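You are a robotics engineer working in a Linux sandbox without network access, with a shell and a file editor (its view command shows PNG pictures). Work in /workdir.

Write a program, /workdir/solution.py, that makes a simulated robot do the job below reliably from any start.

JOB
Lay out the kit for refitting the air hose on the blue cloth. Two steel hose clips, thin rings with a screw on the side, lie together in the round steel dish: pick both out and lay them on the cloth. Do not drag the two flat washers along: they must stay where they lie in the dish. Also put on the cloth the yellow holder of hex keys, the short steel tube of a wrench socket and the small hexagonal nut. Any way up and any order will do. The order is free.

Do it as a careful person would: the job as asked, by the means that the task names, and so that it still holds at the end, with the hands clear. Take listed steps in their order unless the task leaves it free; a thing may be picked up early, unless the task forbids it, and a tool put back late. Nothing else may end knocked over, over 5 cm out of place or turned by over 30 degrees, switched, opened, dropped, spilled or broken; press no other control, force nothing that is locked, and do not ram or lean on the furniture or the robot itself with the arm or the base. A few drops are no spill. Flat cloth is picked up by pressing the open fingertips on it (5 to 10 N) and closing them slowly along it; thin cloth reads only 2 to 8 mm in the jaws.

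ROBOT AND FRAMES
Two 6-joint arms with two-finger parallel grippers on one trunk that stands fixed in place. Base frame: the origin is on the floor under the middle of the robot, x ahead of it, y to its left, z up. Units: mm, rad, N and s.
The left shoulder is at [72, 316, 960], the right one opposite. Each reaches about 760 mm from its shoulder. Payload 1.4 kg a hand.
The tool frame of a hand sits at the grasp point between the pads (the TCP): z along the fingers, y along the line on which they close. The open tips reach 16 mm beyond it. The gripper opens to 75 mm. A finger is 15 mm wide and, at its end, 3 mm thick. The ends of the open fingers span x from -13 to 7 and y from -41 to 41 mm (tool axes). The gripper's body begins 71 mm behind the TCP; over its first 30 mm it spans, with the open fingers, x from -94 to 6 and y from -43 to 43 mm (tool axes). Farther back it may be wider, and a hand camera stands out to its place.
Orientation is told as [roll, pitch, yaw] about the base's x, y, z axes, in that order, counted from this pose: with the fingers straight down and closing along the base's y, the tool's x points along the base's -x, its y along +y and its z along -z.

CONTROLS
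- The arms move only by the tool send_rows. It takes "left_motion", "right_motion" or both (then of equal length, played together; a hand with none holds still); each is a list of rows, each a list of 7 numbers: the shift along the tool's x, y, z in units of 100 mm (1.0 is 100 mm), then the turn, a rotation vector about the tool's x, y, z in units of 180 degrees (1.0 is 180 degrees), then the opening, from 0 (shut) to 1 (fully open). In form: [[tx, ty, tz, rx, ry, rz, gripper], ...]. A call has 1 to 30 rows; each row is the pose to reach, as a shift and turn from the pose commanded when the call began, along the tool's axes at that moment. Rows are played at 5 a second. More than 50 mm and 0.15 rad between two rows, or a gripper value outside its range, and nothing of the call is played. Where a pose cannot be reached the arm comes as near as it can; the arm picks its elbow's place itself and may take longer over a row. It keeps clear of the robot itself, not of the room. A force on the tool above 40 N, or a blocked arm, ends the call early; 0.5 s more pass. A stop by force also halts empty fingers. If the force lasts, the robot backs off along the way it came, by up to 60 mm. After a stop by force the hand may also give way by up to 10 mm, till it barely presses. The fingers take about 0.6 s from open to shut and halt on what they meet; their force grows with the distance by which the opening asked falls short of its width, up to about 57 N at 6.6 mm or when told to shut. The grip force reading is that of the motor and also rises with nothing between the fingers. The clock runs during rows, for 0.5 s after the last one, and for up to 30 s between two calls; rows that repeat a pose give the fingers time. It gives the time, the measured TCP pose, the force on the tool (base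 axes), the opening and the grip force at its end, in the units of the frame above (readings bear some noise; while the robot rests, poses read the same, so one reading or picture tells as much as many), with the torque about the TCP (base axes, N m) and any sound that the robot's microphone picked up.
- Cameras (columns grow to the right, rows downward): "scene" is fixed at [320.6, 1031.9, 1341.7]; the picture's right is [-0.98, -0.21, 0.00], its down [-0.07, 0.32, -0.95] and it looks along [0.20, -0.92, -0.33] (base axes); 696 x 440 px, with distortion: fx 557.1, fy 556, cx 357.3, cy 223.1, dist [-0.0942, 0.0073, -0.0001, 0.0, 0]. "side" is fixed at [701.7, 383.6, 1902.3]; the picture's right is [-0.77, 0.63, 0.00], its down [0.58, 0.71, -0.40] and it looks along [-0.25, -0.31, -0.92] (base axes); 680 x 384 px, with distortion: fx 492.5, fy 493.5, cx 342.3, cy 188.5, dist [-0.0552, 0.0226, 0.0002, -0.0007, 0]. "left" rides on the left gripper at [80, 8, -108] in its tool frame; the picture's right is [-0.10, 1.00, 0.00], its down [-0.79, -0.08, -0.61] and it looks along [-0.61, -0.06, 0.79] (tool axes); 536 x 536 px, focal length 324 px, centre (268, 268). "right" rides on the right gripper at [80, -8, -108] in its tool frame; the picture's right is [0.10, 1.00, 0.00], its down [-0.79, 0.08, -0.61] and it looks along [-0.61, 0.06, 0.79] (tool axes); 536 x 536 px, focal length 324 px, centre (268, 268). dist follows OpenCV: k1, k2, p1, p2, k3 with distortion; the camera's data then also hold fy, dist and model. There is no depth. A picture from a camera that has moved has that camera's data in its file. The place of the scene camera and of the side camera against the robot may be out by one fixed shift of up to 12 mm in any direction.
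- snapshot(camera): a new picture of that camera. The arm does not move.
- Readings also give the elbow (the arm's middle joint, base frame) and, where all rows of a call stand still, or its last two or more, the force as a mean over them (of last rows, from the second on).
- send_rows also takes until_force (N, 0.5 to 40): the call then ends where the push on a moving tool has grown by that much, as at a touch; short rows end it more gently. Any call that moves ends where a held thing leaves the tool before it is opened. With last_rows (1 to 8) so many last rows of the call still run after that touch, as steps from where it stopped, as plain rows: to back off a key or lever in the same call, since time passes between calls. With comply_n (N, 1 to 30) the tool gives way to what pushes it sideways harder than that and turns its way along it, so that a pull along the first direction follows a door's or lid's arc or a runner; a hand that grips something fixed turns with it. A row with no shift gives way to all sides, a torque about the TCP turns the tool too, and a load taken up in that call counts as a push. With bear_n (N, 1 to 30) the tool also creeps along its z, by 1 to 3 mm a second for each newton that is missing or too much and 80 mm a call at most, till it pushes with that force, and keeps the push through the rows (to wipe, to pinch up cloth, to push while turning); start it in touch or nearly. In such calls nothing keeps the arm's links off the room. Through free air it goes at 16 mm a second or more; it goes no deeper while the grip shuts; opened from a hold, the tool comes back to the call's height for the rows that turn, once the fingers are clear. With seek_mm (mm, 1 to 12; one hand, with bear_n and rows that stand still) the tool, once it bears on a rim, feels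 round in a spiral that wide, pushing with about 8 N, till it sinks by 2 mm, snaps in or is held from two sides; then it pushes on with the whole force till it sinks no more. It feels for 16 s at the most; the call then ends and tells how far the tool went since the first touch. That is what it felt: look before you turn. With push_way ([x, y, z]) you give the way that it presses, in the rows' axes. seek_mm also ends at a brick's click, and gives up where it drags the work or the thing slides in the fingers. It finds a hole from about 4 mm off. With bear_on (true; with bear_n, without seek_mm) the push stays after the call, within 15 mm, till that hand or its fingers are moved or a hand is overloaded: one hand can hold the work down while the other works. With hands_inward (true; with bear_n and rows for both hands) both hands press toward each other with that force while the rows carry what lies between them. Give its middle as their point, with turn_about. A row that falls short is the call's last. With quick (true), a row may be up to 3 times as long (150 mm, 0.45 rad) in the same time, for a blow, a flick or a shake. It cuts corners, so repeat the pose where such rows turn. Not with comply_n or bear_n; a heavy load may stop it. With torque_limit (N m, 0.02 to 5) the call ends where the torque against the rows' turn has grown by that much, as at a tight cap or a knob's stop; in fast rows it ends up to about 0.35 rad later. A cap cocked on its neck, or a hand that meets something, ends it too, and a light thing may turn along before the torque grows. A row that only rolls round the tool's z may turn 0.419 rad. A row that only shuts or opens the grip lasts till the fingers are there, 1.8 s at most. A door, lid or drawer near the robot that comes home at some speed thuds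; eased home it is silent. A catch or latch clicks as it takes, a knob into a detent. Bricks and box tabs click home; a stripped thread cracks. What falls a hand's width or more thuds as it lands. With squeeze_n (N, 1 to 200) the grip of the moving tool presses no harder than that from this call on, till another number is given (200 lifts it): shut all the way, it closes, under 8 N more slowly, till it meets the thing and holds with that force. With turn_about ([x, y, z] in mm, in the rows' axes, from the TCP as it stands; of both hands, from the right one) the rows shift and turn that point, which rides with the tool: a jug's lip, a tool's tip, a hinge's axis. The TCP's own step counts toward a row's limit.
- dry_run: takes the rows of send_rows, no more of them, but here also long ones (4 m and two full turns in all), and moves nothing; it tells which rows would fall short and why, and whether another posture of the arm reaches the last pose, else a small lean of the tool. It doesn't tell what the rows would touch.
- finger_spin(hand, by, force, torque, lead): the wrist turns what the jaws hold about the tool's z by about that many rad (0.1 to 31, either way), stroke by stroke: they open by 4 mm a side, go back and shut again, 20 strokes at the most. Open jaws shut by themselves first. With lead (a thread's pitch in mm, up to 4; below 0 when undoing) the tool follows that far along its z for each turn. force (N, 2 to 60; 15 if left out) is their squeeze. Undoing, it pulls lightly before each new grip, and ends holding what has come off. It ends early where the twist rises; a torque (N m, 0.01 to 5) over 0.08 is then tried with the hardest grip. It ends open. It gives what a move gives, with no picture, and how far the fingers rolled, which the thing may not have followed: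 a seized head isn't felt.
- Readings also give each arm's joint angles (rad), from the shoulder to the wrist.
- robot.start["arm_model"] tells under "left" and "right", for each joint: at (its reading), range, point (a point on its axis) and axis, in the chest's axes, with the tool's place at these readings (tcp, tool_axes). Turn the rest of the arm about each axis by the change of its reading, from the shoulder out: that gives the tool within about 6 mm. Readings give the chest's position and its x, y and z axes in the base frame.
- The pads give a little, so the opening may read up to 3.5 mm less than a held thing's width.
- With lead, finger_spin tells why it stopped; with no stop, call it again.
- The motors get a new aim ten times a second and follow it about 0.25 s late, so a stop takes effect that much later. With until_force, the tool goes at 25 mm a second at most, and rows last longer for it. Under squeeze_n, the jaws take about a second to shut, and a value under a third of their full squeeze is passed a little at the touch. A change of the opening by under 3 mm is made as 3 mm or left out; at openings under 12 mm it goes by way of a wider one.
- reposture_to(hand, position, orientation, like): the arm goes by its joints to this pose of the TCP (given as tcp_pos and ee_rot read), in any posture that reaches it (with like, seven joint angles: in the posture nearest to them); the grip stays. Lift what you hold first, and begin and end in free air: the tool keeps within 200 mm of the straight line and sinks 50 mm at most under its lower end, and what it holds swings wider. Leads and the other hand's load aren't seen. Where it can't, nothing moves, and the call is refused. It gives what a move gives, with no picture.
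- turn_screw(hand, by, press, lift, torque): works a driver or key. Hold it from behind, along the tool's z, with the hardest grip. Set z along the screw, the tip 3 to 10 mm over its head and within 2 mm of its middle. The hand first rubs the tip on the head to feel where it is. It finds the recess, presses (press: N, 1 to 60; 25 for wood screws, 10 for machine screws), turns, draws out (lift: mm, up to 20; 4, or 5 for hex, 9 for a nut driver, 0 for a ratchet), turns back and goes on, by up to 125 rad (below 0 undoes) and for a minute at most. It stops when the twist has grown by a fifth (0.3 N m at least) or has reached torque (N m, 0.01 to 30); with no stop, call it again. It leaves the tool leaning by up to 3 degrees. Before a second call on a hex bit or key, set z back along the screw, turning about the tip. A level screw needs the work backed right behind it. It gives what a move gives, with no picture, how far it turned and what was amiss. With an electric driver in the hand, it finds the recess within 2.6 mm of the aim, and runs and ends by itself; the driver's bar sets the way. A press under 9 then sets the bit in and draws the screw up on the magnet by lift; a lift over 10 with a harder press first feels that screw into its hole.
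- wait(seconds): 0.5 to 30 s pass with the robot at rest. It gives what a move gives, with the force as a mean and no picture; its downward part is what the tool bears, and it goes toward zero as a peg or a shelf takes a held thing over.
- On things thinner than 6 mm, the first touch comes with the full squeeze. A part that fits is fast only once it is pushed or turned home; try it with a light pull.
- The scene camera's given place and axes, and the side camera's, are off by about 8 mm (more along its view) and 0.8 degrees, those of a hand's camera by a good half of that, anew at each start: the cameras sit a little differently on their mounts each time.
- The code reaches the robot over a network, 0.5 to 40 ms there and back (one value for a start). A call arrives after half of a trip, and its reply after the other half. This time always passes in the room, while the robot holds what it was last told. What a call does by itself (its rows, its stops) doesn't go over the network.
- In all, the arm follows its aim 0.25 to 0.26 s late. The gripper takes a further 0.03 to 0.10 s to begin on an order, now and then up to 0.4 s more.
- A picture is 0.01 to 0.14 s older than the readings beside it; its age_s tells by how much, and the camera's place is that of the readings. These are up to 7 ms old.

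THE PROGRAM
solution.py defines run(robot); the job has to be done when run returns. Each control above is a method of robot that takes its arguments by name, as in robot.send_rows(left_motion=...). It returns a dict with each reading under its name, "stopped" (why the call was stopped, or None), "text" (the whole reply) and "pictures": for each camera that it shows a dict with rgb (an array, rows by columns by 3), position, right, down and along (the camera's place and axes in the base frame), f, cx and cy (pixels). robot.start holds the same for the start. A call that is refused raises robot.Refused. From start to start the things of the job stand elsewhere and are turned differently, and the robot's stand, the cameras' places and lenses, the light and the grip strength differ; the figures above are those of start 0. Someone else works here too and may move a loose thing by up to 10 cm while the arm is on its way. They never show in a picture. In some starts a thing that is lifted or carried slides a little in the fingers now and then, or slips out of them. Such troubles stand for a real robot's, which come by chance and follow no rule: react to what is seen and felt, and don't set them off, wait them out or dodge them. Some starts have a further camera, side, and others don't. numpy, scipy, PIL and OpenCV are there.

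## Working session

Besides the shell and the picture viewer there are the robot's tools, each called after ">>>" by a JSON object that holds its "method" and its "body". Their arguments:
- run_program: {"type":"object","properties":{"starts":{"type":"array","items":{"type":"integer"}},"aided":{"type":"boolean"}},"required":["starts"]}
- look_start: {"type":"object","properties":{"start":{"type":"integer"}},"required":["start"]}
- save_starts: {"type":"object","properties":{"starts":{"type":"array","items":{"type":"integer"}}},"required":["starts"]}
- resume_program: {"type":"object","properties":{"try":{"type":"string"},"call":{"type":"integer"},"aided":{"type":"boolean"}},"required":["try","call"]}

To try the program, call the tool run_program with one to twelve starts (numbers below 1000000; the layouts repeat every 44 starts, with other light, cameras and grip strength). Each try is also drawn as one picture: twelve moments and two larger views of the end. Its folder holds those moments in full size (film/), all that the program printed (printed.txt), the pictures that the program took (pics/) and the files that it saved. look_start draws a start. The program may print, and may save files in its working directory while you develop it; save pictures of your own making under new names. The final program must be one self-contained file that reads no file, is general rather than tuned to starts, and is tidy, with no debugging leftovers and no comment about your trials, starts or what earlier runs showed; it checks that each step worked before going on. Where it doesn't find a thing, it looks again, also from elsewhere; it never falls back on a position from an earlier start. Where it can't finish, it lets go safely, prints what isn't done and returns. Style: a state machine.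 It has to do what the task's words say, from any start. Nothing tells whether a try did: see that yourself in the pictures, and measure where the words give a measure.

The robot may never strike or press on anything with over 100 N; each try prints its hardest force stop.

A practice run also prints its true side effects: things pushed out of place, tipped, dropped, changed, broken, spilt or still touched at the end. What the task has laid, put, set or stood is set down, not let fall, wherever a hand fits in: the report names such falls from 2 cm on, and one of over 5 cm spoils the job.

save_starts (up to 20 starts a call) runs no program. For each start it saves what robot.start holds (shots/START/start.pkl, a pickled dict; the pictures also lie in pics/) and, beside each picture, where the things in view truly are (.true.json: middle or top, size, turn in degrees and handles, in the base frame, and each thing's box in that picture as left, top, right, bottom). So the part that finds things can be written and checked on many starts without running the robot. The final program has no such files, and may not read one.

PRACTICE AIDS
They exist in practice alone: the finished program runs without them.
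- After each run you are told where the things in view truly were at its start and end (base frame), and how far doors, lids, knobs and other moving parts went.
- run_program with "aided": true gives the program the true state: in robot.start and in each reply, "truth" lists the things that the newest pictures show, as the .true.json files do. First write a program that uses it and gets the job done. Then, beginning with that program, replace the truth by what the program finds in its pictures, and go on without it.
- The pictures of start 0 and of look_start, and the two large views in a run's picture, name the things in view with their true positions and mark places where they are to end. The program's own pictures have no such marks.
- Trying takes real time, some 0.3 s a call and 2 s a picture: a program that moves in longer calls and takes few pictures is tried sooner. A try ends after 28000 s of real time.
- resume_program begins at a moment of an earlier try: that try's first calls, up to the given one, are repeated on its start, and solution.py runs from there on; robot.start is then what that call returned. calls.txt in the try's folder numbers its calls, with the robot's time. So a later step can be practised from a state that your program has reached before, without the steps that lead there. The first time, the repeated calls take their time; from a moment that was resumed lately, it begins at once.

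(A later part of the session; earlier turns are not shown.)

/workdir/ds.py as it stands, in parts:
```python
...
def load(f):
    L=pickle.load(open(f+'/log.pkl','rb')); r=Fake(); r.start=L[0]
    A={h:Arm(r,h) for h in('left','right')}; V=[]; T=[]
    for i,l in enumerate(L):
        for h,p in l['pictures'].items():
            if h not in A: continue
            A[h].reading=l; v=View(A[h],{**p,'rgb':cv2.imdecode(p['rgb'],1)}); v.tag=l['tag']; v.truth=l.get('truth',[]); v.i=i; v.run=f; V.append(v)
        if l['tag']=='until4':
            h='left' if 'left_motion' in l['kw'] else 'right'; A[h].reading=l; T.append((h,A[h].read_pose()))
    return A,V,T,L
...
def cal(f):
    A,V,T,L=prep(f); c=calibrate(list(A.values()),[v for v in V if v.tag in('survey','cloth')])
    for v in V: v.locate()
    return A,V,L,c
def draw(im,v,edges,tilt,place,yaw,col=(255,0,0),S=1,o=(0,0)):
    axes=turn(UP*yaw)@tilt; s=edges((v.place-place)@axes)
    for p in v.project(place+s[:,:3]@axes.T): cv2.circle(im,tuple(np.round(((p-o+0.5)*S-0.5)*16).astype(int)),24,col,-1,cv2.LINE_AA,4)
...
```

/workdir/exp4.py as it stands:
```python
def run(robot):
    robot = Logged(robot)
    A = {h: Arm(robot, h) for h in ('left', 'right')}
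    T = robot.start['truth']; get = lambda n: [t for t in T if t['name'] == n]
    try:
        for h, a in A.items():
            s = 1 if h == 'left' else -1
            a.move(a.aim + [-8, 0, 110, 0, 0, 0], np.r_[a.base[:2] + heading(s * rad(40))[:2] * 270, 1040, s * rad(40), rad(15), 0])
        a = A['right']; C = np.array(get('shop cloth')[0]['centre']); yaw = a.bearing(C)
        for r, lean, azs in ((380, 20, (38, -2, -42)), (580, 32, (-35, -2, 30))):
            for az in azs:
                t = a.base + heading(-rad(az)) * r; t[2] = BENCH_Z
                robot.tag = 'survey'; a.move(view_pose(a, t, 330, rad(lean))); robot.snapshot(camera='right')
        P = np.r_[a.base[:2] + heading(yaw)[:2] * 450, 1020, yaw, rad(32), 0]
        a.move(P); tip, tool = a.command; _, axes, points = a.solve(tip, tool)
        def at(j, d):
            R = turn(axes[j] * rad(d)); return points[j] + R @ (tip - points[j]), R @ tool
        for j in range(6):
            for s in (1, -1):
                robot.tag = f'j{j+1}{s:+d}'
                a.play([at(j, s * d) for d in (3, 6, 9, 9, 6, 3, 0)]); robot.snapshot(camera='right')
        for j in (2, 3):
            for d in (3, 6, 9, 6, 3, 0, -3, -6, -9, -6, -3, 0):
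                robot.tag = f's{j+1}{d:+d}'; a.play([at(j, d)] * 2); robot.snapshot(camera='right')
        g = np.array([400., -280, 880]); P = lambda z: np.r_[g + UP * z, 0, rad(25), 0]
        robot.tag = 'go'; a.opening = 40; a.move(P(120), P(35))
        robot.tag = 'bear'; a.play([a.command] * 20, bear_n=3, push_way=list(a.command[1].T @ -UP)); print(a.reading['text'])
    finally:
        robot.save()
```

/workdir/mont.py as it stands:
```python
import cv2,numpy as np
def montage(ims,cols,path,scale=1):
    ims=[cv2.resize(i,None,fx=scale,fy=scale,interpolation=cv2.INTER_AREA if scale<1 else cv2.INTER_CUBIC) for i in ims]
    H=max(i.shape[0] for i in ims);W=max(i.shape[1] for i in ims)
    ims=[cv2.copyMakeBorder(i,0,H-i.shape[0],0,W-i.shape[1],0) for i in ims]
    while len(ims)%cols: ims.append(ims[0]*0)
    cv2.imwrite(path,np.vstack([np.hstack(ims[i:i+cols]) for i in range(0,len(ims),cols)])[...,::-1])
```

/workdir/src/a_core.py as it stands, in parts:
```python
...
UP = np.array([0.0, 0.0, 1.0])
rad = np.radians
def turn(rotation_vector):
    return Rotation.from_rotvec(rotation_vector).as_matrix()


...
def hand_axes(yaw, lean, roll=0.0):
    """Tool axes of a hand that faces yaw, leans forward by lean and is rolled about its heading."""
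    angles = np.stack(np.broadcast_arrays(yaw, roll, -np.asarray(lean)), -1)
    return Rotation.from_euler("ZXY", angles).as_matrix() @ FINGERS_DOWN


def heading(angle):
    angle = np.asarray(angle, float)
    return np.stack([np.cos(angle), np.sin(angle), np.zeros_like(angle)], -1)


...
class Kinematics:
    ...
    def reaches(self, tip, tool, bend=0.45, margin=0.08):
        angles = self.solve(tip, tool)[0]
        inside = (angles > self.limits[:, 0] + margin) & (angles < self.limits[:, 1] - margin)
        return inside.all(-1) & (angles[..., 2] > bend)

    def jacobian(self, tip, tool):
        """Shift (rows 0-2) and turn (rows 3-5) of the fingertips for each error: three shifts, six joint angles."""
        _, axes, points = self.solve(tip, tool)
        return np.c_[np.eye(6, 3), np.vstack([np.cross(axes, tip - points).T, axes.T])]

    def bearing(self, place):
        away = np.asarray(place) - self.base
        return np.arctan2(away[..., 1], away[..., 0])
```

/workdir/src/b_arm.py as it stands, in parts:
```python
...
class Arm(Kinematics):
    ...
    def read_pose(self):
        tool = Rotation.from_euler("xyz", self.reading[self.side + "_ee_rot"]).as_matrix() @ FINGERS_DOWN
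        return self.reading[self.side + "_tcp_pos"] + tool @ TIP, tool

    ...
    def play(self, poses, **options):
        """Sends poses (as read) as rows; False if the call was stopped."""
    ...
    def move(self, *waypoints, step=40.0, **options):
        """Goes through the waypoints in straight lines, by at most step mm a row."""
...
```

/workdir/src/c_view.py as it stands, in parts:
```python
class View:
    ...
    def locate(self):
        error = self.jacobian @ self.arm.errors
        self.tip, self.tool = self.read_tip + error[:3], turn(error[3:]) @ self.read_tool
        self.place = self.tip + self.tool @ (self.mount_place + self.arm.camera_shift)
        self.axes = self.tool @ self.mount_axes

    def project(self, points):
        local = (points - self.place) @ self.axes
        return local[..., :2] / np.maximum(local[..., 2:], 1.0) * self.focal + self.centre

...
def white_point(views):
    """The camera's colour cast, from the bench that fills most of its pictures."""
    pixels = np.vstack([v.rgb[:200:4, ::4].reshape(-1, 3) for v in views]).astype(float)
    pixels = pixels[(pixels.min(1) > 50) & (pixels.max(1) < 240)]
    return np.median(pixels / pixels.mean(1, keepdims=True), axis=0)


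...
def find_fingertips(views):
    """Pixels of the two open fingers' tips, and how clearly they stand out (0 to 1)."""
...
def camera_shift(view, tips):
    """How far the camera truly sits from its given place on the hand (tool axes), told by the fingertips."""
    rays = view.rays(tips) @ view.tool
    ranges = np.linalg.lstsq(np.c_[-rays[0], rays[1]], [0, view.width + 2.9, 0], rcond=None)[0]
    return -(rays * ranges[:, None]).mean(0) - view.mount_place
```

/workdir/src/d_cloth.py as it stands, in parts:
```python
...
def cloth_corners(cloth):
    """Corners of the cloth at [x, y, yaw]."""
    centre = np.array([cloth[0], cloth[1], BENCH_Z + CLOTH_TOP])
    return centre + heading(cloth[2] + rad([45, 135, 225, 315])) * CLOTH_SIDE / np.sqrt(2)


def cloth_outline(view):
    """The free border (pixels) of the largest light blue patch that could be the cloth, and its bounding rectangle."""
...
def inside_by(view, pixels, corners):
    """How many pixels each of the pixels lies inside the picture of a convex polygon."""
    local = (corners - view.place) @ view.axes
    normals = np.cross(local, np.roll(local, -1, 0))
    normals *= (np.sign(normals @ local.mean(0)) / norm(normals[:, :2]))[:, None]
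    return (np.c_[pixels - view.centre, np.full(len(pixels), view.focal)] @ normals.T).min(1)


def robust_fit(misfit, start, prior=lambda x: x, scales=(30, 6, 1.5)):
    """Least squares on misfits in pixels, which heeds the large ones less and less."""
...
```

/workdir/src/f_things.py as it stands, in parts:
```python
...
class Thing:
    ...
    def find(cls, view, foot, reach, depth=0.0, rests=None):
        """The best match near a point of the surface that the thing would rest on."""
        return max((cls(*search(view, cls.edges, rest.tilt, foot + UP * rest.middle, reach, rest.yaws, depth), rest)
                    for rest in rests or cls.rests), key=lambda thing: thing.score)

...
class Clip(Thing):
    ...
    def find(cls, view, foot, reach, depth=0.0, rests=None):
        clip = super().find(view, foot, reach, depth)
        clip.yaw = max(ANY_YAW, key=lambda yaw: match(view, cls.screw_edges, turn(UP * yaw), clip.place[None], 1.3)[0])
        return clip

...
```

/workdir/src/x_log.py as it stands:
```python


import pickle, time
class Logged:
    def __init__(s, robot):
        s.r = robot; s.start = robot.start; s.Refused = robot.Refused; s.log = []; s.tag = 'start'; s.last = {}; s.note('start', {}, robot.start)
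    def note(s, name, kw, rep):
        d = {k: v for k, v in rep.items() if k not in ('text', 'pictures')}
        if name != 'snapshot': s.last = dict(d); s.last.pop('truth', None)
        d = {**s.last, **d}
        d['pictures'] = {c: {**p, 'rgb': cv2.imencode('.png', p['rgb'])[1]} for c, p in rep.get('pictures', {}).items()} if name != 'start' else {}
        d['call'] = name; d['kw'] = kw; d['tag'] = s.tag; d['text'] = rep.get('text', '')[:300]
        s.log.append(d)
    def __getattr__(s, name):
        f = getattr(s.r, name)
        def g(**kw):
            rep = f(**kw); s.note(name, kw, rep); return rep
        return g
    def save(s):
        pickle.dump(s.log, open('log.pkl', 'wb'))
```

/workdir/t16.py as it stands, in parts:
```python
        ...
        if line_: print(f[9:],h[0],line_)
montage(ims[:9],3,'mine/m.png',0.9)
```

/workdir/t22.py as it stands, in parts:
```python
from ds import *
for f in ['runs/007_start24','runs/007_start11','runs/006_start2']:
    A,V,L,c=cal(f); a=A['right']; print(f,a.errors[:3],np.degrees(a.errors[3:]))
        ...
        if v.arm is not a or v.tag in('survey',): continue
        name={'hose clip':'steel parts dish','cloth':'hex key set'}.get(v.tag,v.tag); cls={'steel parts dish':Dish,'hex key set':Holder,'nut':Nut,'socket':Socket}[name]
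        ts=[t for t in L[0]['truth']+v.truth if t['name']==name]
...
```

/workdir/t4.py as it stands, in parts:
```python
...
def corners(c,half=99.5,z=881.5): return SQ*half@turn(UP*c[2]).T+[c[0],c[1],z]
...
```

```bash
cd /workdir; cat > t23.py <<'E'
from ds import *
for f in ['runs/008_start24','runs/008_start11','runs/008_start2']:
    A,V,T,L=load(f); a=A['right']; vs=[v for v in V if v.tag=='survey']
    t,s=find_fingertips(vs); a.camera_shift=camera_shift(vs[0],t); a.white=white_point(vs)
    cl=[t for t in L[0]['truth'] if t['name']=='shop cloth'][0]; C=cloth_corners([*cl['centre'][:2],rad(6.3)]); print(f)
    S=np.r_[3,3,3,rad([3,3,3,4,4,4])]; x=np.zeros(9); line_=''
    for v in V:
        if v.tag=='survey': continue
        a.errors=x*S; v.locate(); o=cloth_outline(v)
        if not o: continue
        def mis(x):
            a.errors=x*S; v.locate(); return inside_by(v,o[0],C)+.5
        x,m=robust_fit(mis,x); mis(x); e=v.jacobian@a.errors; B=turn(UP*a.bearing(v.tip))
        line_+='%s %.1f %s %s'%(v.tag,m,(e[:3]@B).round().astype(int),np.degrees(e[3:]@B))+(' | ' if v.tag[-2:]=='+1' or (v.tag[0]=='s' and len(line_.split('\n')[-1])<90) else '\n')
    print(line_)
E
python3 t23.py
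```

```text
runs/008_start24
j1+1 0.5 [ -6  -8 -13] [ 2.4  6.8 -0. ] | j1-1 0.4 [ -6  -9 -14] [ 2.3  6.8 -0.4]
j2+1 0.5 [ -6  -9 -13] [ 2.2  7.  -0.5] | j2-1 0.5 [ -6  -9 -13] [ 2.2  6.8 -0.4]
j3+1 0.5 [ -6  -9 -14] [ 2.3  6.8 -0.4] | j3-1 0.5 [ -6  -8 -14] [ 2.3  6.8 -0.2]
j4+1 0.6 [ -6  -9 -13] [ 2.1  6.9 -0.4] | j4-1 0.5 [ -6  -9 -13] [ 2.3  6.8 -0.3]
j5+1 0.4 [ -6  -9 -14] [ 2.1  6.8 -0.3] | j5-1 0.5 [ -6  -8 -14] [ 2.3  6.9 -0.3]
j6+1 0.5 [ -6  -8 -13] [ 2.2  6.8 -0.4] | j6-1 0.6 [ -6  -9 -13] [ 2.3  6.8 -0.3]
s3+3 0.5 [ -6  -8 -12] [ 2.2  6.8 -0.5] | s3+6 0.5 [ -7  -8 -10] [ 2.1  6.8 -0.7] | s3+9 0.5 [-7 -6 -9] [ 1.9  6.9 -1. ] | s3+6 0.6 [ -7  -8 -10] [ 2.1  6.8 -0.8]
s3+3 0.5 [ -6  -8 -12] [ 2.3  6.7 -0.4] | s3+0 0.5 [ -6  -8 -14] [ 2.3  6.8 -0.3] | s3-3 0.5 [ -6  -9 -15] [ 2.3  6.8 -0.2] | s3-6 0.5 [ -7  -7 -17] [ 2.2  6.6 -0.5]
s3-9 0.5 [-15  -3 -19] [ 1.3  5.5 -0.5] | s3-6 0.5 [-14  -4 -17] [ 1.5  5.8 -0.6] | s3-3 0.4 [ -6  -8 -15] [ 2.1  6.9 -0. ] | s3+0 0.6 [ -6  -9 -14] [ 2.2  6.9 -0.3]
s4+3 0.6 [ -7  -9 -12] [ 2.2  6.7 -0.5] | s4+6 0.6 [ -7  -8 -11] [ 2.2  6.6 -0.5] | s4+9 0.6 [-7 -7 -9] [ 2.   6.6 -0.8] | s4+6 0.6 [ -7  -7 -10] [ 2.2  6.5 -0.8]
s4+3 0.6 [ -7  -8 -12] [ 2.1  6.7 -0.5] | s4+0 0.5 [ -6 -10 -13] [ 2.3  6.8 -0.4] | s4-3 0.5 [ -6  -9 -14] [ 2.3  6.9 -0.2] | s4-6 0.4 [ -6  -8 -17] [ 2.2  6.9 -0.2]
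s4-9 0.6 [-14  -5 -18] [ 1.3  5.8 -0.6] | s4-6 0.5 [ -6  -8 -17] [ 2.2  6.8 -0.4] | s4-3 0.4 [ -5  -8 -15] [ 2.1  7.  -0.1] | s4+0 0.5 [ -6  -8 -13] [ 2.2  6.8 -0.2]

runs/008_start11
j1+1 0.4 [-1 14 16] [ 3.  -3.5 -3. ] | j1-1 0.3 [-2 12 16] [ 3.1 -3.5 -2.9]
j2+1 0.4 [-1 12 16] [ 3.  -3.5 -3.1] | j2-1 0.4 [-2 13 17] [ 3.1 -3.5 -2.9]
j3+1 0.3 [-2 13 16] [ 3.  -3.5 -3.1] | j3-1 0.3 [ 0 13 17] [ 3.  -3.8 -2.9]
j4+1 0.4 [-1 14 16] [ 2.9 -3.5 -3. ] | j4-1 0.3 [-2 13 16] [ 3.  -3.5 -2.9]
j5+1 0.4 [-2 12 16] [ 2.8 -3.5 -3. ] | j5-1 0.4 [-1 13 16] [ 3.1 -3.5 -3. ]
j6+1 0.4 [-1 12 16] [ 3.2 -3.6 -3.3] | j6-1 0.4 [-1 12 16] [ 2.9 -3.5 -3. ]
s3+3 0.3 [-1 12 15] [ 2.9 -3.6 -3.2] | s3+6 0.3 [-2 12 15] [ 2.8 -3.5 -3.1] | s3+9 0.2 [ 0 13 13] [ 2.8 -3.6 -3.5] | s3+6 0.4 [-1 13 15] [ 2.8 -3.5 -3.2]
s3+3 0.3 [-1 12 15] [ 2.9 -3.5 -3.2] | s3+0 0.4 [-2 12 16] [ 3.  -3.5 -3. ] | s3-3 0.4 [-2 12 17] [ 3.1 -3.5 -3. ] | s3-6 0.3 [-2 13 18] [ 3.2 -3.5 -2.7]
s3-9 0.3 [-2 13 19] [ 3.3 -3.3 -2.5] | s3-6 0.4 [-2 12 18] [ 3.3 -3.4 -2.9] | s3-3 0.4 [-2 12 18] [ 3.2 -3.5 -3. ] | s3+0 0.4 [-1 13 16] [ 3.  -3.6 -3.2]
s4+3 0.3 [-1 12 16] [ 2.9 -3.5 -3.1] | s4+6 0.3 [-1 12 15] [ 2.9 -3.5 -3.2] | s4+9 0.4 [-1 11 16] [ 2.6 -3.5 -3.3] | s4+6 0.4 [-1 12 15] [ 2.8 -3.5 -3.3]
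s4+3 0.3 [-2 12 16] [ 2.9 -3.4 -3.1] | s4+0 0.3 [-2 12 16] [ 3.  -3.4 -3.1] | s4-3 0.3 [-2 13 17] [ 3.  -3.4 -2.9] | s4-6 0.4 [-2 12 17] [ 3.3 -3.5 -2.7]
s4-9 0.3 [-3 12 17] [ 3.4 -3.6 -2.6] | s4-6 0.4 [-2 12 17] [ 3.5 -3.6 -2.8] | s4-3 0.3 [-2 13 17] [ 3.2 -3.5 -2.8] | s4+0 0.3 [-2 13 16] [ 3.1 -3.6 -2.9]

runs/008_start2
j1+1 0.4 [-3 -2 -4] [0.5 3.  1.7] | j1-1 0.4 [-3 -2 -4] [0.4 3.  1.5]
j2+1 0.4 [-3 -2 -4] [0.4 3.  1.4] | j2-1 0.4 [-3 -1 -4] [0.3 3.  1.4]
j3+1 0.4 [-3 -3 -4] [0.6 3.  1.5] | j3-1 0.4 [-3 -2 -4] [0.4 3.  1.6]
j4+1 0.4 [-4 -2 -4] [0.4 3.1 1.5] | j4-1 0.4 [-3 -1 -4] [0.4 3.  1.5]
j5+1 0.3 [-3 -1 -4] [0.3 3.  1.5] | j5-1 0.4 [-3 -1 -4] [0.5 3.  1.6]
j6+1 0.4 [-3 -2 -4] [0.5 3.  1.5] | j6-1 0.4 [-3 -1 -4] [0.4 3.  1.6]
s3+3 0.4 [-3 -2 -4] [0.5 2.9 1.4] | s3+6 0.4 [-3 -1 -3] [0.5 2.9 1.3] | s3+9 0.3 [-3 -2 -3] [0.7 2.9 1.3] | s3+6 0.4 [-3 -1 -3] [0.5 2.9 1.4]
s3+3 0.3 [-3 -2 -3] [0.6 3.  1.5] | s3+0 0.4 [-3 -1 -4] [0.4 3.  1.4] | s3-3 0.3 [-3 -1 -4] [0.1 3.1 1.6] | s3-6 0.4 [-7  2 -6] [-0.3  2.5  1.4]
s3-9 0.2 [-8  2 -7] [-0.3  2.3  1.4] | s3-6 0.3 [-8  1 -6] [-0.1  2.4  1.3] | s3-3 0.3 [-3 -1 -4] [0.1 3.2 1.7] | s3+0 0.4 [-3 -2 -4] [0.5 3.  1.5]
s4+3 0.4 [-3 -2 -3] [0.5 2.9 1.6] | s4+6 0.3 [-3 -1 -3] [0.5 2.9 1.3] | s4+9 0.4 [-4 -1 -2] [0.5 2.9 1.3] | s4+6 0.4 [-4 -1 -2] [0.5 3.  1.3]
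s4+3 0.4 [-3 -2 -4] [0.6 2.9 1.5] | s4+0 0.4 [-3 -1 -4] [0.3 3.  1.5] | s4-3 0.4 [-3 -1 -4] [0.1 3.1 1.6] | s4-6 0.3 [-4 -1 -5] [0.1 3.  1.5]
s4-9 0.3 [-7  1 -7] [-0.3  2.5  1.4] | s4-6 0.3 [-4 -1 -6] [-0.1  2.8  1.3] | s4-3 0.3 [-3 -1 -5] [0.  3.2 1.6] | s4+0 0.4 [-3 -1 -4] [0.4 3.  1.5]
```

```bash
cd /workdir; cat > t24.py <<'E'
from ds import *
ims=[]
A,V,L,c=cal('runs/007_start24'); a=A['right']
for v in V:
    if v.arm is not a or v.tag not in('hose clip','hex key set'): continue
    name={'hose clip':'steel parts dish'}.get(v.tag,v.tag); cls={'steel parts dish':Dish,'hex key set':Holder}[name]
    ts=[t for t in L[0]['truth']+v.truth if t['name']==name]; print(ts[-1]['centre'],L[v.i]['pictures']['right']['age_s'],L[v.i]['right_contact_force'],L[v.i-1]['stopped'],L[v.i-1]['t'])
    p=np.array(ts[-1]['centre']); p[2]=880
    o=cls.find(v,p,40,30,cls.rests[:1]); im=v.rgb.copy()
    if cls is Dish: draw(im,v,cls.edges,STANDING,o.place,0)
    else:
        for q in v.project(o.place+cls.corners@turn(UP*o.yaw).T): cv2.circle(im,tuple(map(int,q)),3,(255,0,0),-1)
    ims.append(im[::-1,::-1])
montage(ims,3,'mine/m.png')
E
python3 t24.py
```

```text
[550.0, 0.0, 901.0] 0.041 [-11.2, -8.2, -5.7] None 58.0
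[550.0, 0.0, 901.0] 0.028 [1.2, 0.2, 2.1] None 59.0
[550.0, 0.0, 901.0] 0.025 [5.5, 2.6, 1.6] None 60.1
[574.0, -435.0, 894.0] 0.02 [-11.4, 3.9, -6.5] None 68.2
[574.0, -435.0, 894.0] 0.041 [-8.9, 1.6, -2.4] None 69.2
[574.0, -435.0, 894.0] 0.028 [12.4, -3.7, 4.0] None 70.0
```

View /workdir/mine/m.png

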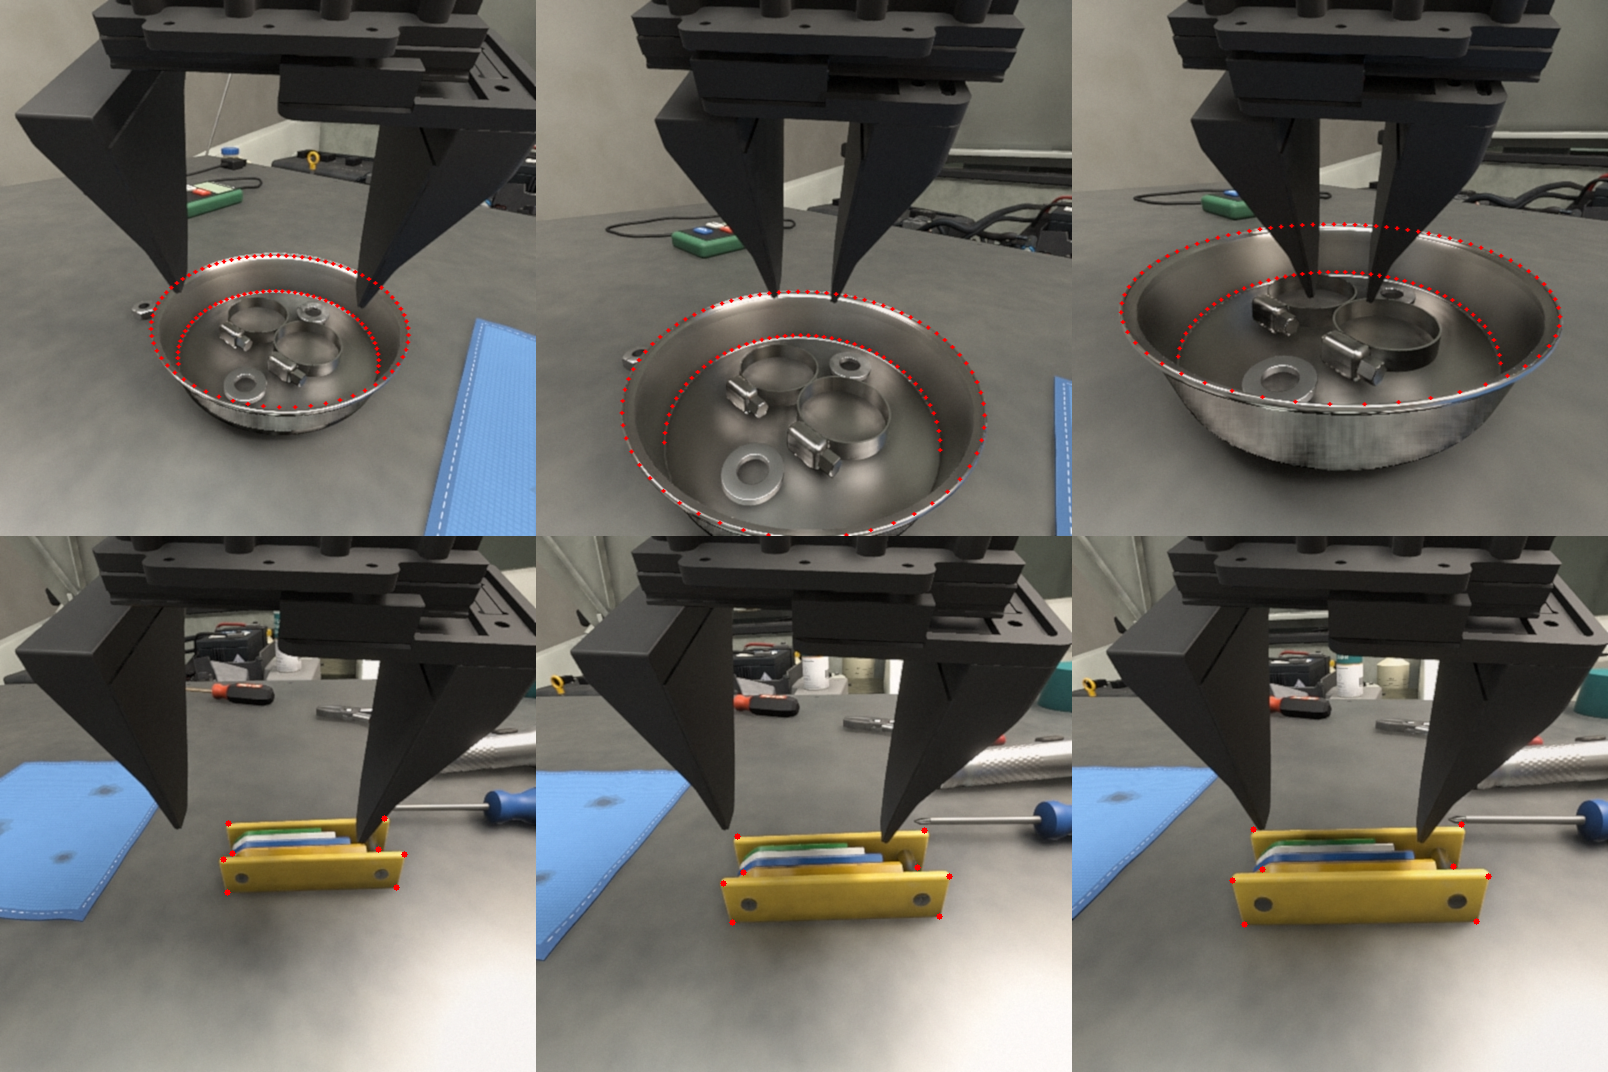

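```bash
cd /workdir; python3 - <<'E'
s=open('exp4.py').read()
a=s.index("        P = np.r_[a.base[:2] + heading(yaw)"); b=s.index("    finally")
s=s[:a]+'''        for lean, z in ((22, 1000), (36, 960)):
            for bend in (80, 60, 50, 42, 36, 30, 24, 18):
                r = max(r for r in range(300, 700) if a.reaches(np.r_[a.base[:2] + heading(yaw)[:2] * r, z], hand_axes(yaw, rad(lean)), rad(bend), -0.05) or r == 300)
                robot.tag = f'b{bend}'; a.move(np.r_[a.base[:2] + heading(yaw)[:2] * r, z, yaw, rad(lean), 0], step=25); robot.snapshot(camera='right')
            a.move(np.r_[a.base[:2] + heading(yaw)[:2] * 400, 1000, yaw, rad(lean), 0])
        for g, lean in (([400., -280, 880], 20), ([585., -250, 880], 32)):
            P = lambda z: np.r_[g + UP * z, 0, rad(lean), 0]
            robot.tag = 'go'; a.opening = 40; a.move(P(90), P(35))
            robot.tag = 'bear'; a.play([a.command] * 20, bear_n=3, push_way=list(a.command[1].T @ -UP))
            a.command = a.read_pose(); robot.tag = 'lift'
            for k in range(7): a.play([(a.command[0] + UP * 2, a.command[1])] * 2)
            robot.tag = 'go'; a.move(P(90))
'''+s[b:]
open('exp5.py','w').write(s)
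E
cat src/a_core.py src/b_arm.py src/x_log.py > solution.py; sed -n '1,/^def run/p' exp3.py | head -n -1 >> solution.py; cat exp5.py >> solution.py
```

```text
(no output)
```

>>> {"method": "run_program", "body": {"starts": [24,11,2], "aided": true}}

```text
start 24: the program ran to its end; ended at 64 s after 68 calls; force stops 0; side effects: none; picture: runs/009_start24/film.png
truly, at the start (base frame, mm): hose clip middle [550.0, -20.0, 900.0], turned -90.0 degrees; shop cloth middle [600.0, -200.0, 881.0], its own corners [[491.0, -112.0, 881.0], [513.0, -309.0, 881.0], [710.0, -289.0, 883.0], [689.0, -90.0, 881.0]], 100% lying open; hose clip middle [550.0, 22.0, 900.0], turned -90.0 degrees; nut middle [516.0, 110.0, 884.0], turned -137.0 degrees; socket middle [392.0, -66.0, 894.0], turned 21.0 degrees; hex key set middle [574.0, -435.0, 894.0], turned -79.0 degrees; washer middle [590.0, 0.0, 895.0], turned -90.0 degrees; washer middle [510.0, -10.0, 895.0], turned -90.0 degrees; steel parts dish middle [550.0, 0.0, 901.0], turned -90.0 degrees; data key middle [681.0, 300.0, 907.0], slid to -0.0 (shut 0.0, open 2.0); erase key middle [711.0, 283.0, 907.0], slid to -0.0 (shut 0.0, open 2.0); read key middle [711.0, 317.0, 907.0], slid to -0.0 (shut 0.0, open 2.0); fault code reader middle [723.0, 300.0, 891.0], turned -90.0 degrees
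truly, at the end (base frame, mm): hose clip middle [550.0, -20.0, 900.0], turned -90.0 degrees; shop cloth middle [602.0, -199.0, 881.0], its own corners [[491.0, -114.0, 881.0], [517.0, -310.0, 881.0], [714.0, -285.0, 883.0], [688.0, -88.0, 881.0]], 100% lying open; hose clip middle [550.0, 22.0, 900.0], turned -90.0 degrees; nut middle [516.0, 110.0, 884.0], turned -137.0 degrees; socket middle [392.0, -66.0, 894.0], turned 21.0 degrees; hex key set middle [574.0, -435.0, 894.0], turned -79.0 degrees; washer middle [590.0, 0.0, 895.0], turned -90.0 degrees; washer middle [510.0, -10.0, 895.0], turned -90.0 degrees; steel parts dish middle [550.0, 0.0, 901.0], turned -90.0 degrees; cross-head screwdriver middle [919.0, -223.0, 893.0], turned -104.0 degrees; cross-head screwdriver middle [642.0, -568.0, 893.0], turned -82.0 degrees; torch middle [720.0, -580.0, 902.0], turned -78.0 degrees; pliers middle [838.0, -500.0, 888.0], turned 80.0 degrees
truly, parts that move: data key slides from 0 (shut) to 2 (open) mm: -0 at the start, -0 to -0 on the way, -0 at the end; erase key slides from 0 (shut) to 2 (open) mm: -0 at the start, -0 to -0 on the way, -0 at the end; read key slides from 0 (shut) to 2 (open) mm: -0 at the start, -0 to -0 on the way, -0 at the end

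start 11: the program ran to its end; ended at 65 s after 68 calls; force stops 0; side effects: none; picture: runs/009_start11/film.png
truly, at the start (base frame, mm): hose clip middle [550.0, 280.0, 900.0], turned -90.0 degrees; shop cloth middle [600.0, 100.0, 881.0], its own corners [[491.0, 188.0, 881.0], [513.0, -9.0, 881.0], [710.0, 11.0, 883.0], [689.0, 210.0, 881.0]], 100% lying open; hose clip middle [550.0, 322.0, 900.0], turned -90.0 degrees; nut middle [385.0, 192.0, 884.0], turned 129.0 degrees; socket middle [395.0, 26.0, 894.0], turned 165.0 degrees; hex key set middle [623.0, -106.0, 894.0], turned 132.0 degrees; washer middle [590.0, 300.0, 895.0], turned -90.0 degrees; washer middle [510.0, 290.0, 895.0], turned -90.0 degrees; cross-head screwdriver middle [642.0, -268.0, 893.0], turned -82.0 degrees; steel parts dish middle [550.0, 300.0, 901.0], turned -90.0 degrees; lid middle [530.0, -220.0, 537.0], turned -80.0 degrees; data key middle [681.0, 600.0, 907.0], slid to -0.0 (shut 0.0, open 2.0); torch middle [720.0, -280.0, 902.0], turned -78.0 degrees; erase key middle [711.0, 583.0, 907.0], slid to -0.0 (shut 0.0, open 2.0); read key middle [711.0, 617.0, 907.0], slid to -0.0 (shut 0.0, open 2.0)
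truly, at the end (base frame, mm): hose clip middle [550.0, 280.0, 900.0], turned -90.0 degrees; shop cloth middle [600.0, 100.0, 881.0], its own corners [[491.0, 188.0, 881.0], [513.0, -9.0, 881.0], [710.0, 11.0, 883.0], [689.0, 210.0, 881.0]], 100% lying open; hose clip middle [550.0, 322.0, 900.0], turned -90.0 degrees; nut middle [385.0, 192.0, 884.0], turned 129.0 degrees; socket middle [395.0, 26.0, 894.0], turned 165.0 degrees; hex key set middle [623.0, -106.0, 894.0], turned 132.0 degrees; washer middle [590.0, 300.0, 895.0], turned -90.0 degrees; washer middle [510.0, 290.0, 895.0], turned -90.0 degrees; cross-head screwdriver middle [642.0, -268.0, 893.0], turned -82.0 degrees; torch middle [720.0, -280.0, 902.0], turned -78.0 degrees; pliers middle [838.0, -200.0, 888.0], turned 80.0 degrees; steel parts dish middle [550.0, 300.0, 901.0], turned -90.0 degrees; spray can cap middle [950.0, -400.0, 905.0], turned -90.0 degrees; cross-head screwdriver middle [919.0, 77.0, 893.0], turned -104.0 degrees
truly, parts that move: data key slides from 0 (shut) to 2 (open) mm: -0 at the start, -0 to -0 on the way, -0 at the end; erase key slides from 0 (shut) to 2 (open) mm: -0 at the start, -0 to -0 on the way, -0 at the end; read key slides from 0 (shut) to 2 (open) mm: -0 at the start, -0 to -0 on the way, -0 at the end

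start 2: the program ran to its end; ended at 65 s after 68 calls; force stops 0; side effects: none; picture: runs/009_start2/film.png
truly, at the start (base frame, mm): hose clip middle [550.0, -20.0, 900.0], turned -90.0 degrees; shop cloth middle [600.0, -200.0, 881.0], its own corners [[491.0, -112.0, 881.0], [513.0, -309.0, 881.0], [710.0, -289.0, 883.0], [689.0, -90.0, 881.0]], 100% lying open; hose clip middle [550.0, 22.0, 900.0], turned -90.0 degrees; nut middle [424.0, 115.0, 884.0], turned -96.0 degrees; socket middle [453.0, -283.0, 894.0], turned 36.0 degrees; hex key set middle [438.0, -468.0, 894.0], turned 10.0 degrees; washer middle [590.0, 0.0, 895.0], turned -90.0 degrees; washer middle [510.0, -10.0, 895.0], turned -90.0 degrees; steel parts dish middle [550.0, 0.0, 901.0], turned -90.0 degrees; data key middle [681.0, 300.0, 907.0], slid to -0.0 (shut 0.0, open 2.0); erase key middle [711.0, 283.0, 907.0], slid to -0.0 (shut 0.0, open 2.0); fault code reader middle [723.0, 300.0, 891.0], turned -90.0 degrees
truly, at the end (base frame, mm): hose clip middle [550.0, -20.0, 900.0], turned -90.0 degrees; shop cloth middle [603.0, -200.0, 881.0], its own corners [[495.0, -111.0, 881.0], [515.0, -309.0, 881.0], [712.0, -290.0, 883.0], [693.0, -91.0, 881.0]], 100% lying open; hose clip middle [550.0, 22.0, 900.0], turned -90.0 degrees; nut middle [424.0, 115.0, 884.0], turned -96.0 degrees; socket middle [453.0, -283.0, 894.0], turned 36.0 degrees; hex key set middle [438.0, -468.0, 894.0], turned 10.0 degrees; washer middle [590.0, 0.0, 895.0], turned -90.0 degrees; washer middle [510.0, -10.0, 895.0], turned -90.0 degrees; steel parts dish middle [550.0, 0.0, 901.0], turned -90.0 degrees; cross-head screwdriver middle [919.0, -223.0, 893.0], turned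 -104.0 degrees; cross-head screwdriver middle [642.0, -568.0, 893.0], turned -82.0 degrees; torch middle [720.0, -580.0, 902.0], turned -78.0 degrees; pliers middle [838.0, -500.0, 888.0], turned 80.0 degrees
truly, parts that move: data key slides from 0 (shut) to 2 (open) mm: -0 at the start, -0 to -0 on the way, -0 at the end; erase key slides from 0 (shut) to 2 (open) mm: -0 at the start, -0 to -0 on the way, -0 at the end
```

```bash
cd /workdir; sed -i 's/runs\/008/runs\/009/g' t23.py; python3 - <<'E'
s=open('t23.py').read()
s=s.replace("(' | ' if v.tag[-2:]=='+1' or (v.tag[0]=='s' and len(line_.split('\\n')[-1])<90) else '\\n')","(' | ' if v.tag not in('b42','b18') else '\\n')")
s+='''    for l in L:
        if l['tag'] in('go','bear','lift'): print(l['tag'][0],np.array(l['right_tcp_pos'])[[0,2]],l.get('right_mean force',[0,0,0])[2],end='\\n' if l['tag']=='go' and l['right_tcp_pos'][2]>970 else '; ')
'''
open('t23.py','w').write(s)
E
python3 t23.py
```

```text
runs/009_start24
b80 0.3 [  6   3 -25] [ 1.6  5.  -1.4] | b60 0.6 [-7 -7 -9] [ 1.9  6.4 -1. ] | b50 0.6 [-7 -9 -9] [ 2.2  6.5 -0.8] | b42 0.6 [ -8 -11 -10] [ 2.7  6.4 -0.5]
b36 0.7 [ -9 -12 -11] [ 3.2  6.3 -0.1] | b30 0.7 [-10 -12 -11] [ 3.1  6.2 -0.3] | b24 0.6 [-14 -12 -17] [ 3.1  7.2 -0.3] | b18 0.4 [-15 -11 -24] [ 2.4  8.2 -0.2]
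b80 0.4 [13 -8  8] [ 2.2  3.1 -0.1] | b60 0.4 [ -5 -10 -16] [ 2.3  7.  -0.1] | b50 0.6 [-13  -8 -16] [1.8 5.8 0.1] | b42 0.5 [-14  -8 -17] [1.9 5.4 0.5]
b36 0.6 [-15  -9 -17] [2.  5.4 0.5] | b30 0.6 [-15  -9 -18] [2.1 5.5 0.4] | b24 0.5 [-19  -9 -25] [2.1 6.7 0.4] | b18 0.6 [-22  -9 -30] [2.  7.8 0.2]

g [404.8 943. ] 0; b [404.4 906.8] 4.7; l [404.4 906.9] 0; l [404.4 907.2] 0; l [404.3 907.3] 0; l [404.3 907.3] 0; l [404.  907.4] 0; l [402.2 907.4] 0; l [401.3 908.9] 0; g [398.5 973. ] 0
g [581.  918.9] 0; b [587.3 913.9] 4.49; l [587.2 913.9] 0; l [587.  914.1] 0; l [586.8 914.3] 0; l [584.  914.3] 0; l [582.3 914.3] 0; l [580.3 914.7] 0; l [580.1 916.5] 0; g [576.7 976.3] 0
runs/009_start11
b80 0.4 [ 1  9 13] [ 2.8 -3.9 -2.9] | b60 0.3 [-1 12 15] [ 2.7 -3.4 -3.5] | b50 0.4 [-1 13 15] [ 2.7 -3.3 -3.7] | b42 0.4 [ 0 14 15] [ 2.5 -3.3 -3.7]
b36 0.5 [ 0 13 14] [ 2.5 -3.2 -3.6] | b30 0.5 [ 0 13 15] [ 2.3 -3.1 -3.5] | b24 0.6 [ 0 13 15] [ 2.4 -2.9 -3.6] | b18 0.7 [-1 13 15] [ 2.4 -2.8 -3.5]
b80 0.3 [ 1 12 13] [ 3.4 -3.7 -2.6] | b60 0.3 [-1 13 15] [ 3.3 -3.9 -2.8] | b50 0.3 [ 0 13 14] [ 3.3 -3.9 -2.8] | b42 0.4 [-1 13 14] [ 3.3 -3.6 -2.8]
b36 0.4 [-2 14 14] [ 3.2 -3.5 -2.8] | b30 0.6 [-2 13 14] [ 3.2 -3.4 -2.8] | b24 0.6 [-2 14 14] [ 2.9 -3.  -2.9] | b18 0.6 [-1 14 18] [ 2.8 -3.4 -2.9]

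g [400.4 936.6] 0; b [401.4 891.4] 4.15; l [401.3 891.5] 0; l [401.4 891.6] 0; l [401.3 891.7] 0; l [401.3 891.6] 0; l [401.2 891.7] 0; l [398.3 891.8] 0; l [398.4 892.7] 0; g [399.6 973.3] 0
g [580.1 929.5] 0; b [579.9 888.7] 4.05; l [579.9 888.8] 0; l [580.  888.8] 0; l [579.9 888.9] 0; l [580.  888.9] 0; l [580. 889.] 0; l [579.6 889.1] 0; l [578.7 890.1] 0; g [585.  970.5] 0
runs/009_start2
b80 0.3 [-5 -1 -2] [0.5 2.7 1. ] | b60 0.4 [-4 -2 -1] [0.6 2.8 1.2] | b50 0.3 [-4 -2 -2] [0.8 2.7 1.2] | b42 0.4 [-4 -3 -2] [0.8 2.8 1.4]
b36 0.5 [-4 -3 -2] [0.9 2.8 1.4] | b30 0.4 [-4 -4 -2] [1.  2.7 1.3] | b24 0.6 [-4 -4 -3] [1.1 2.8 1.4] | b18 0.5 [-5 -4 -3] [1.2 2.8 1.4]
b80 0.4 [-3 -3 -5] [0.4 3.1 1.6] | b60 0.4 [-3 -2 -4] [0.1 3.2 1.7] | b50 0.4 [-6 -2 -5] [-0.   2.7  1.5] | b42 0.4 [-6 -2 -5] [0.  2.5 1.6]
b36 0.5 [-6 -2 -5] [0.  2.4 1.6] | b30 0.5 [-6 -2 -6] [-0.   2.4  1.6] | b24 0.5 [-6 -2 -6] [-0.   2.3  1.5] | b18 0.5 [-7 -2 -7] [0.  2.5 1.5]

g [401.1 937.5] 0; b [401.2 900.3] 4.35; l [401.2 900.4] 0; l [401.2 900.6] 0; l [401.1 900.7] 0; l [401.1 900.8] 0; l [400.2 900.7] 0; l [398.9 901.9] 0; l [398.4 902.8] 0; g [398.2 973.2] 0
g [581. 924.] 0; b [589.9 904.3] 3.92; l [589.9 904.4] 0; l [589.8 904.6] 0; l [589.7 904.7] 0; l [589.6 904.8] 0; l [587.1 905.2] 0; l [585. 905.] 0; l [583.1 905.1] 0; g [575.1 975.5] 0
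```

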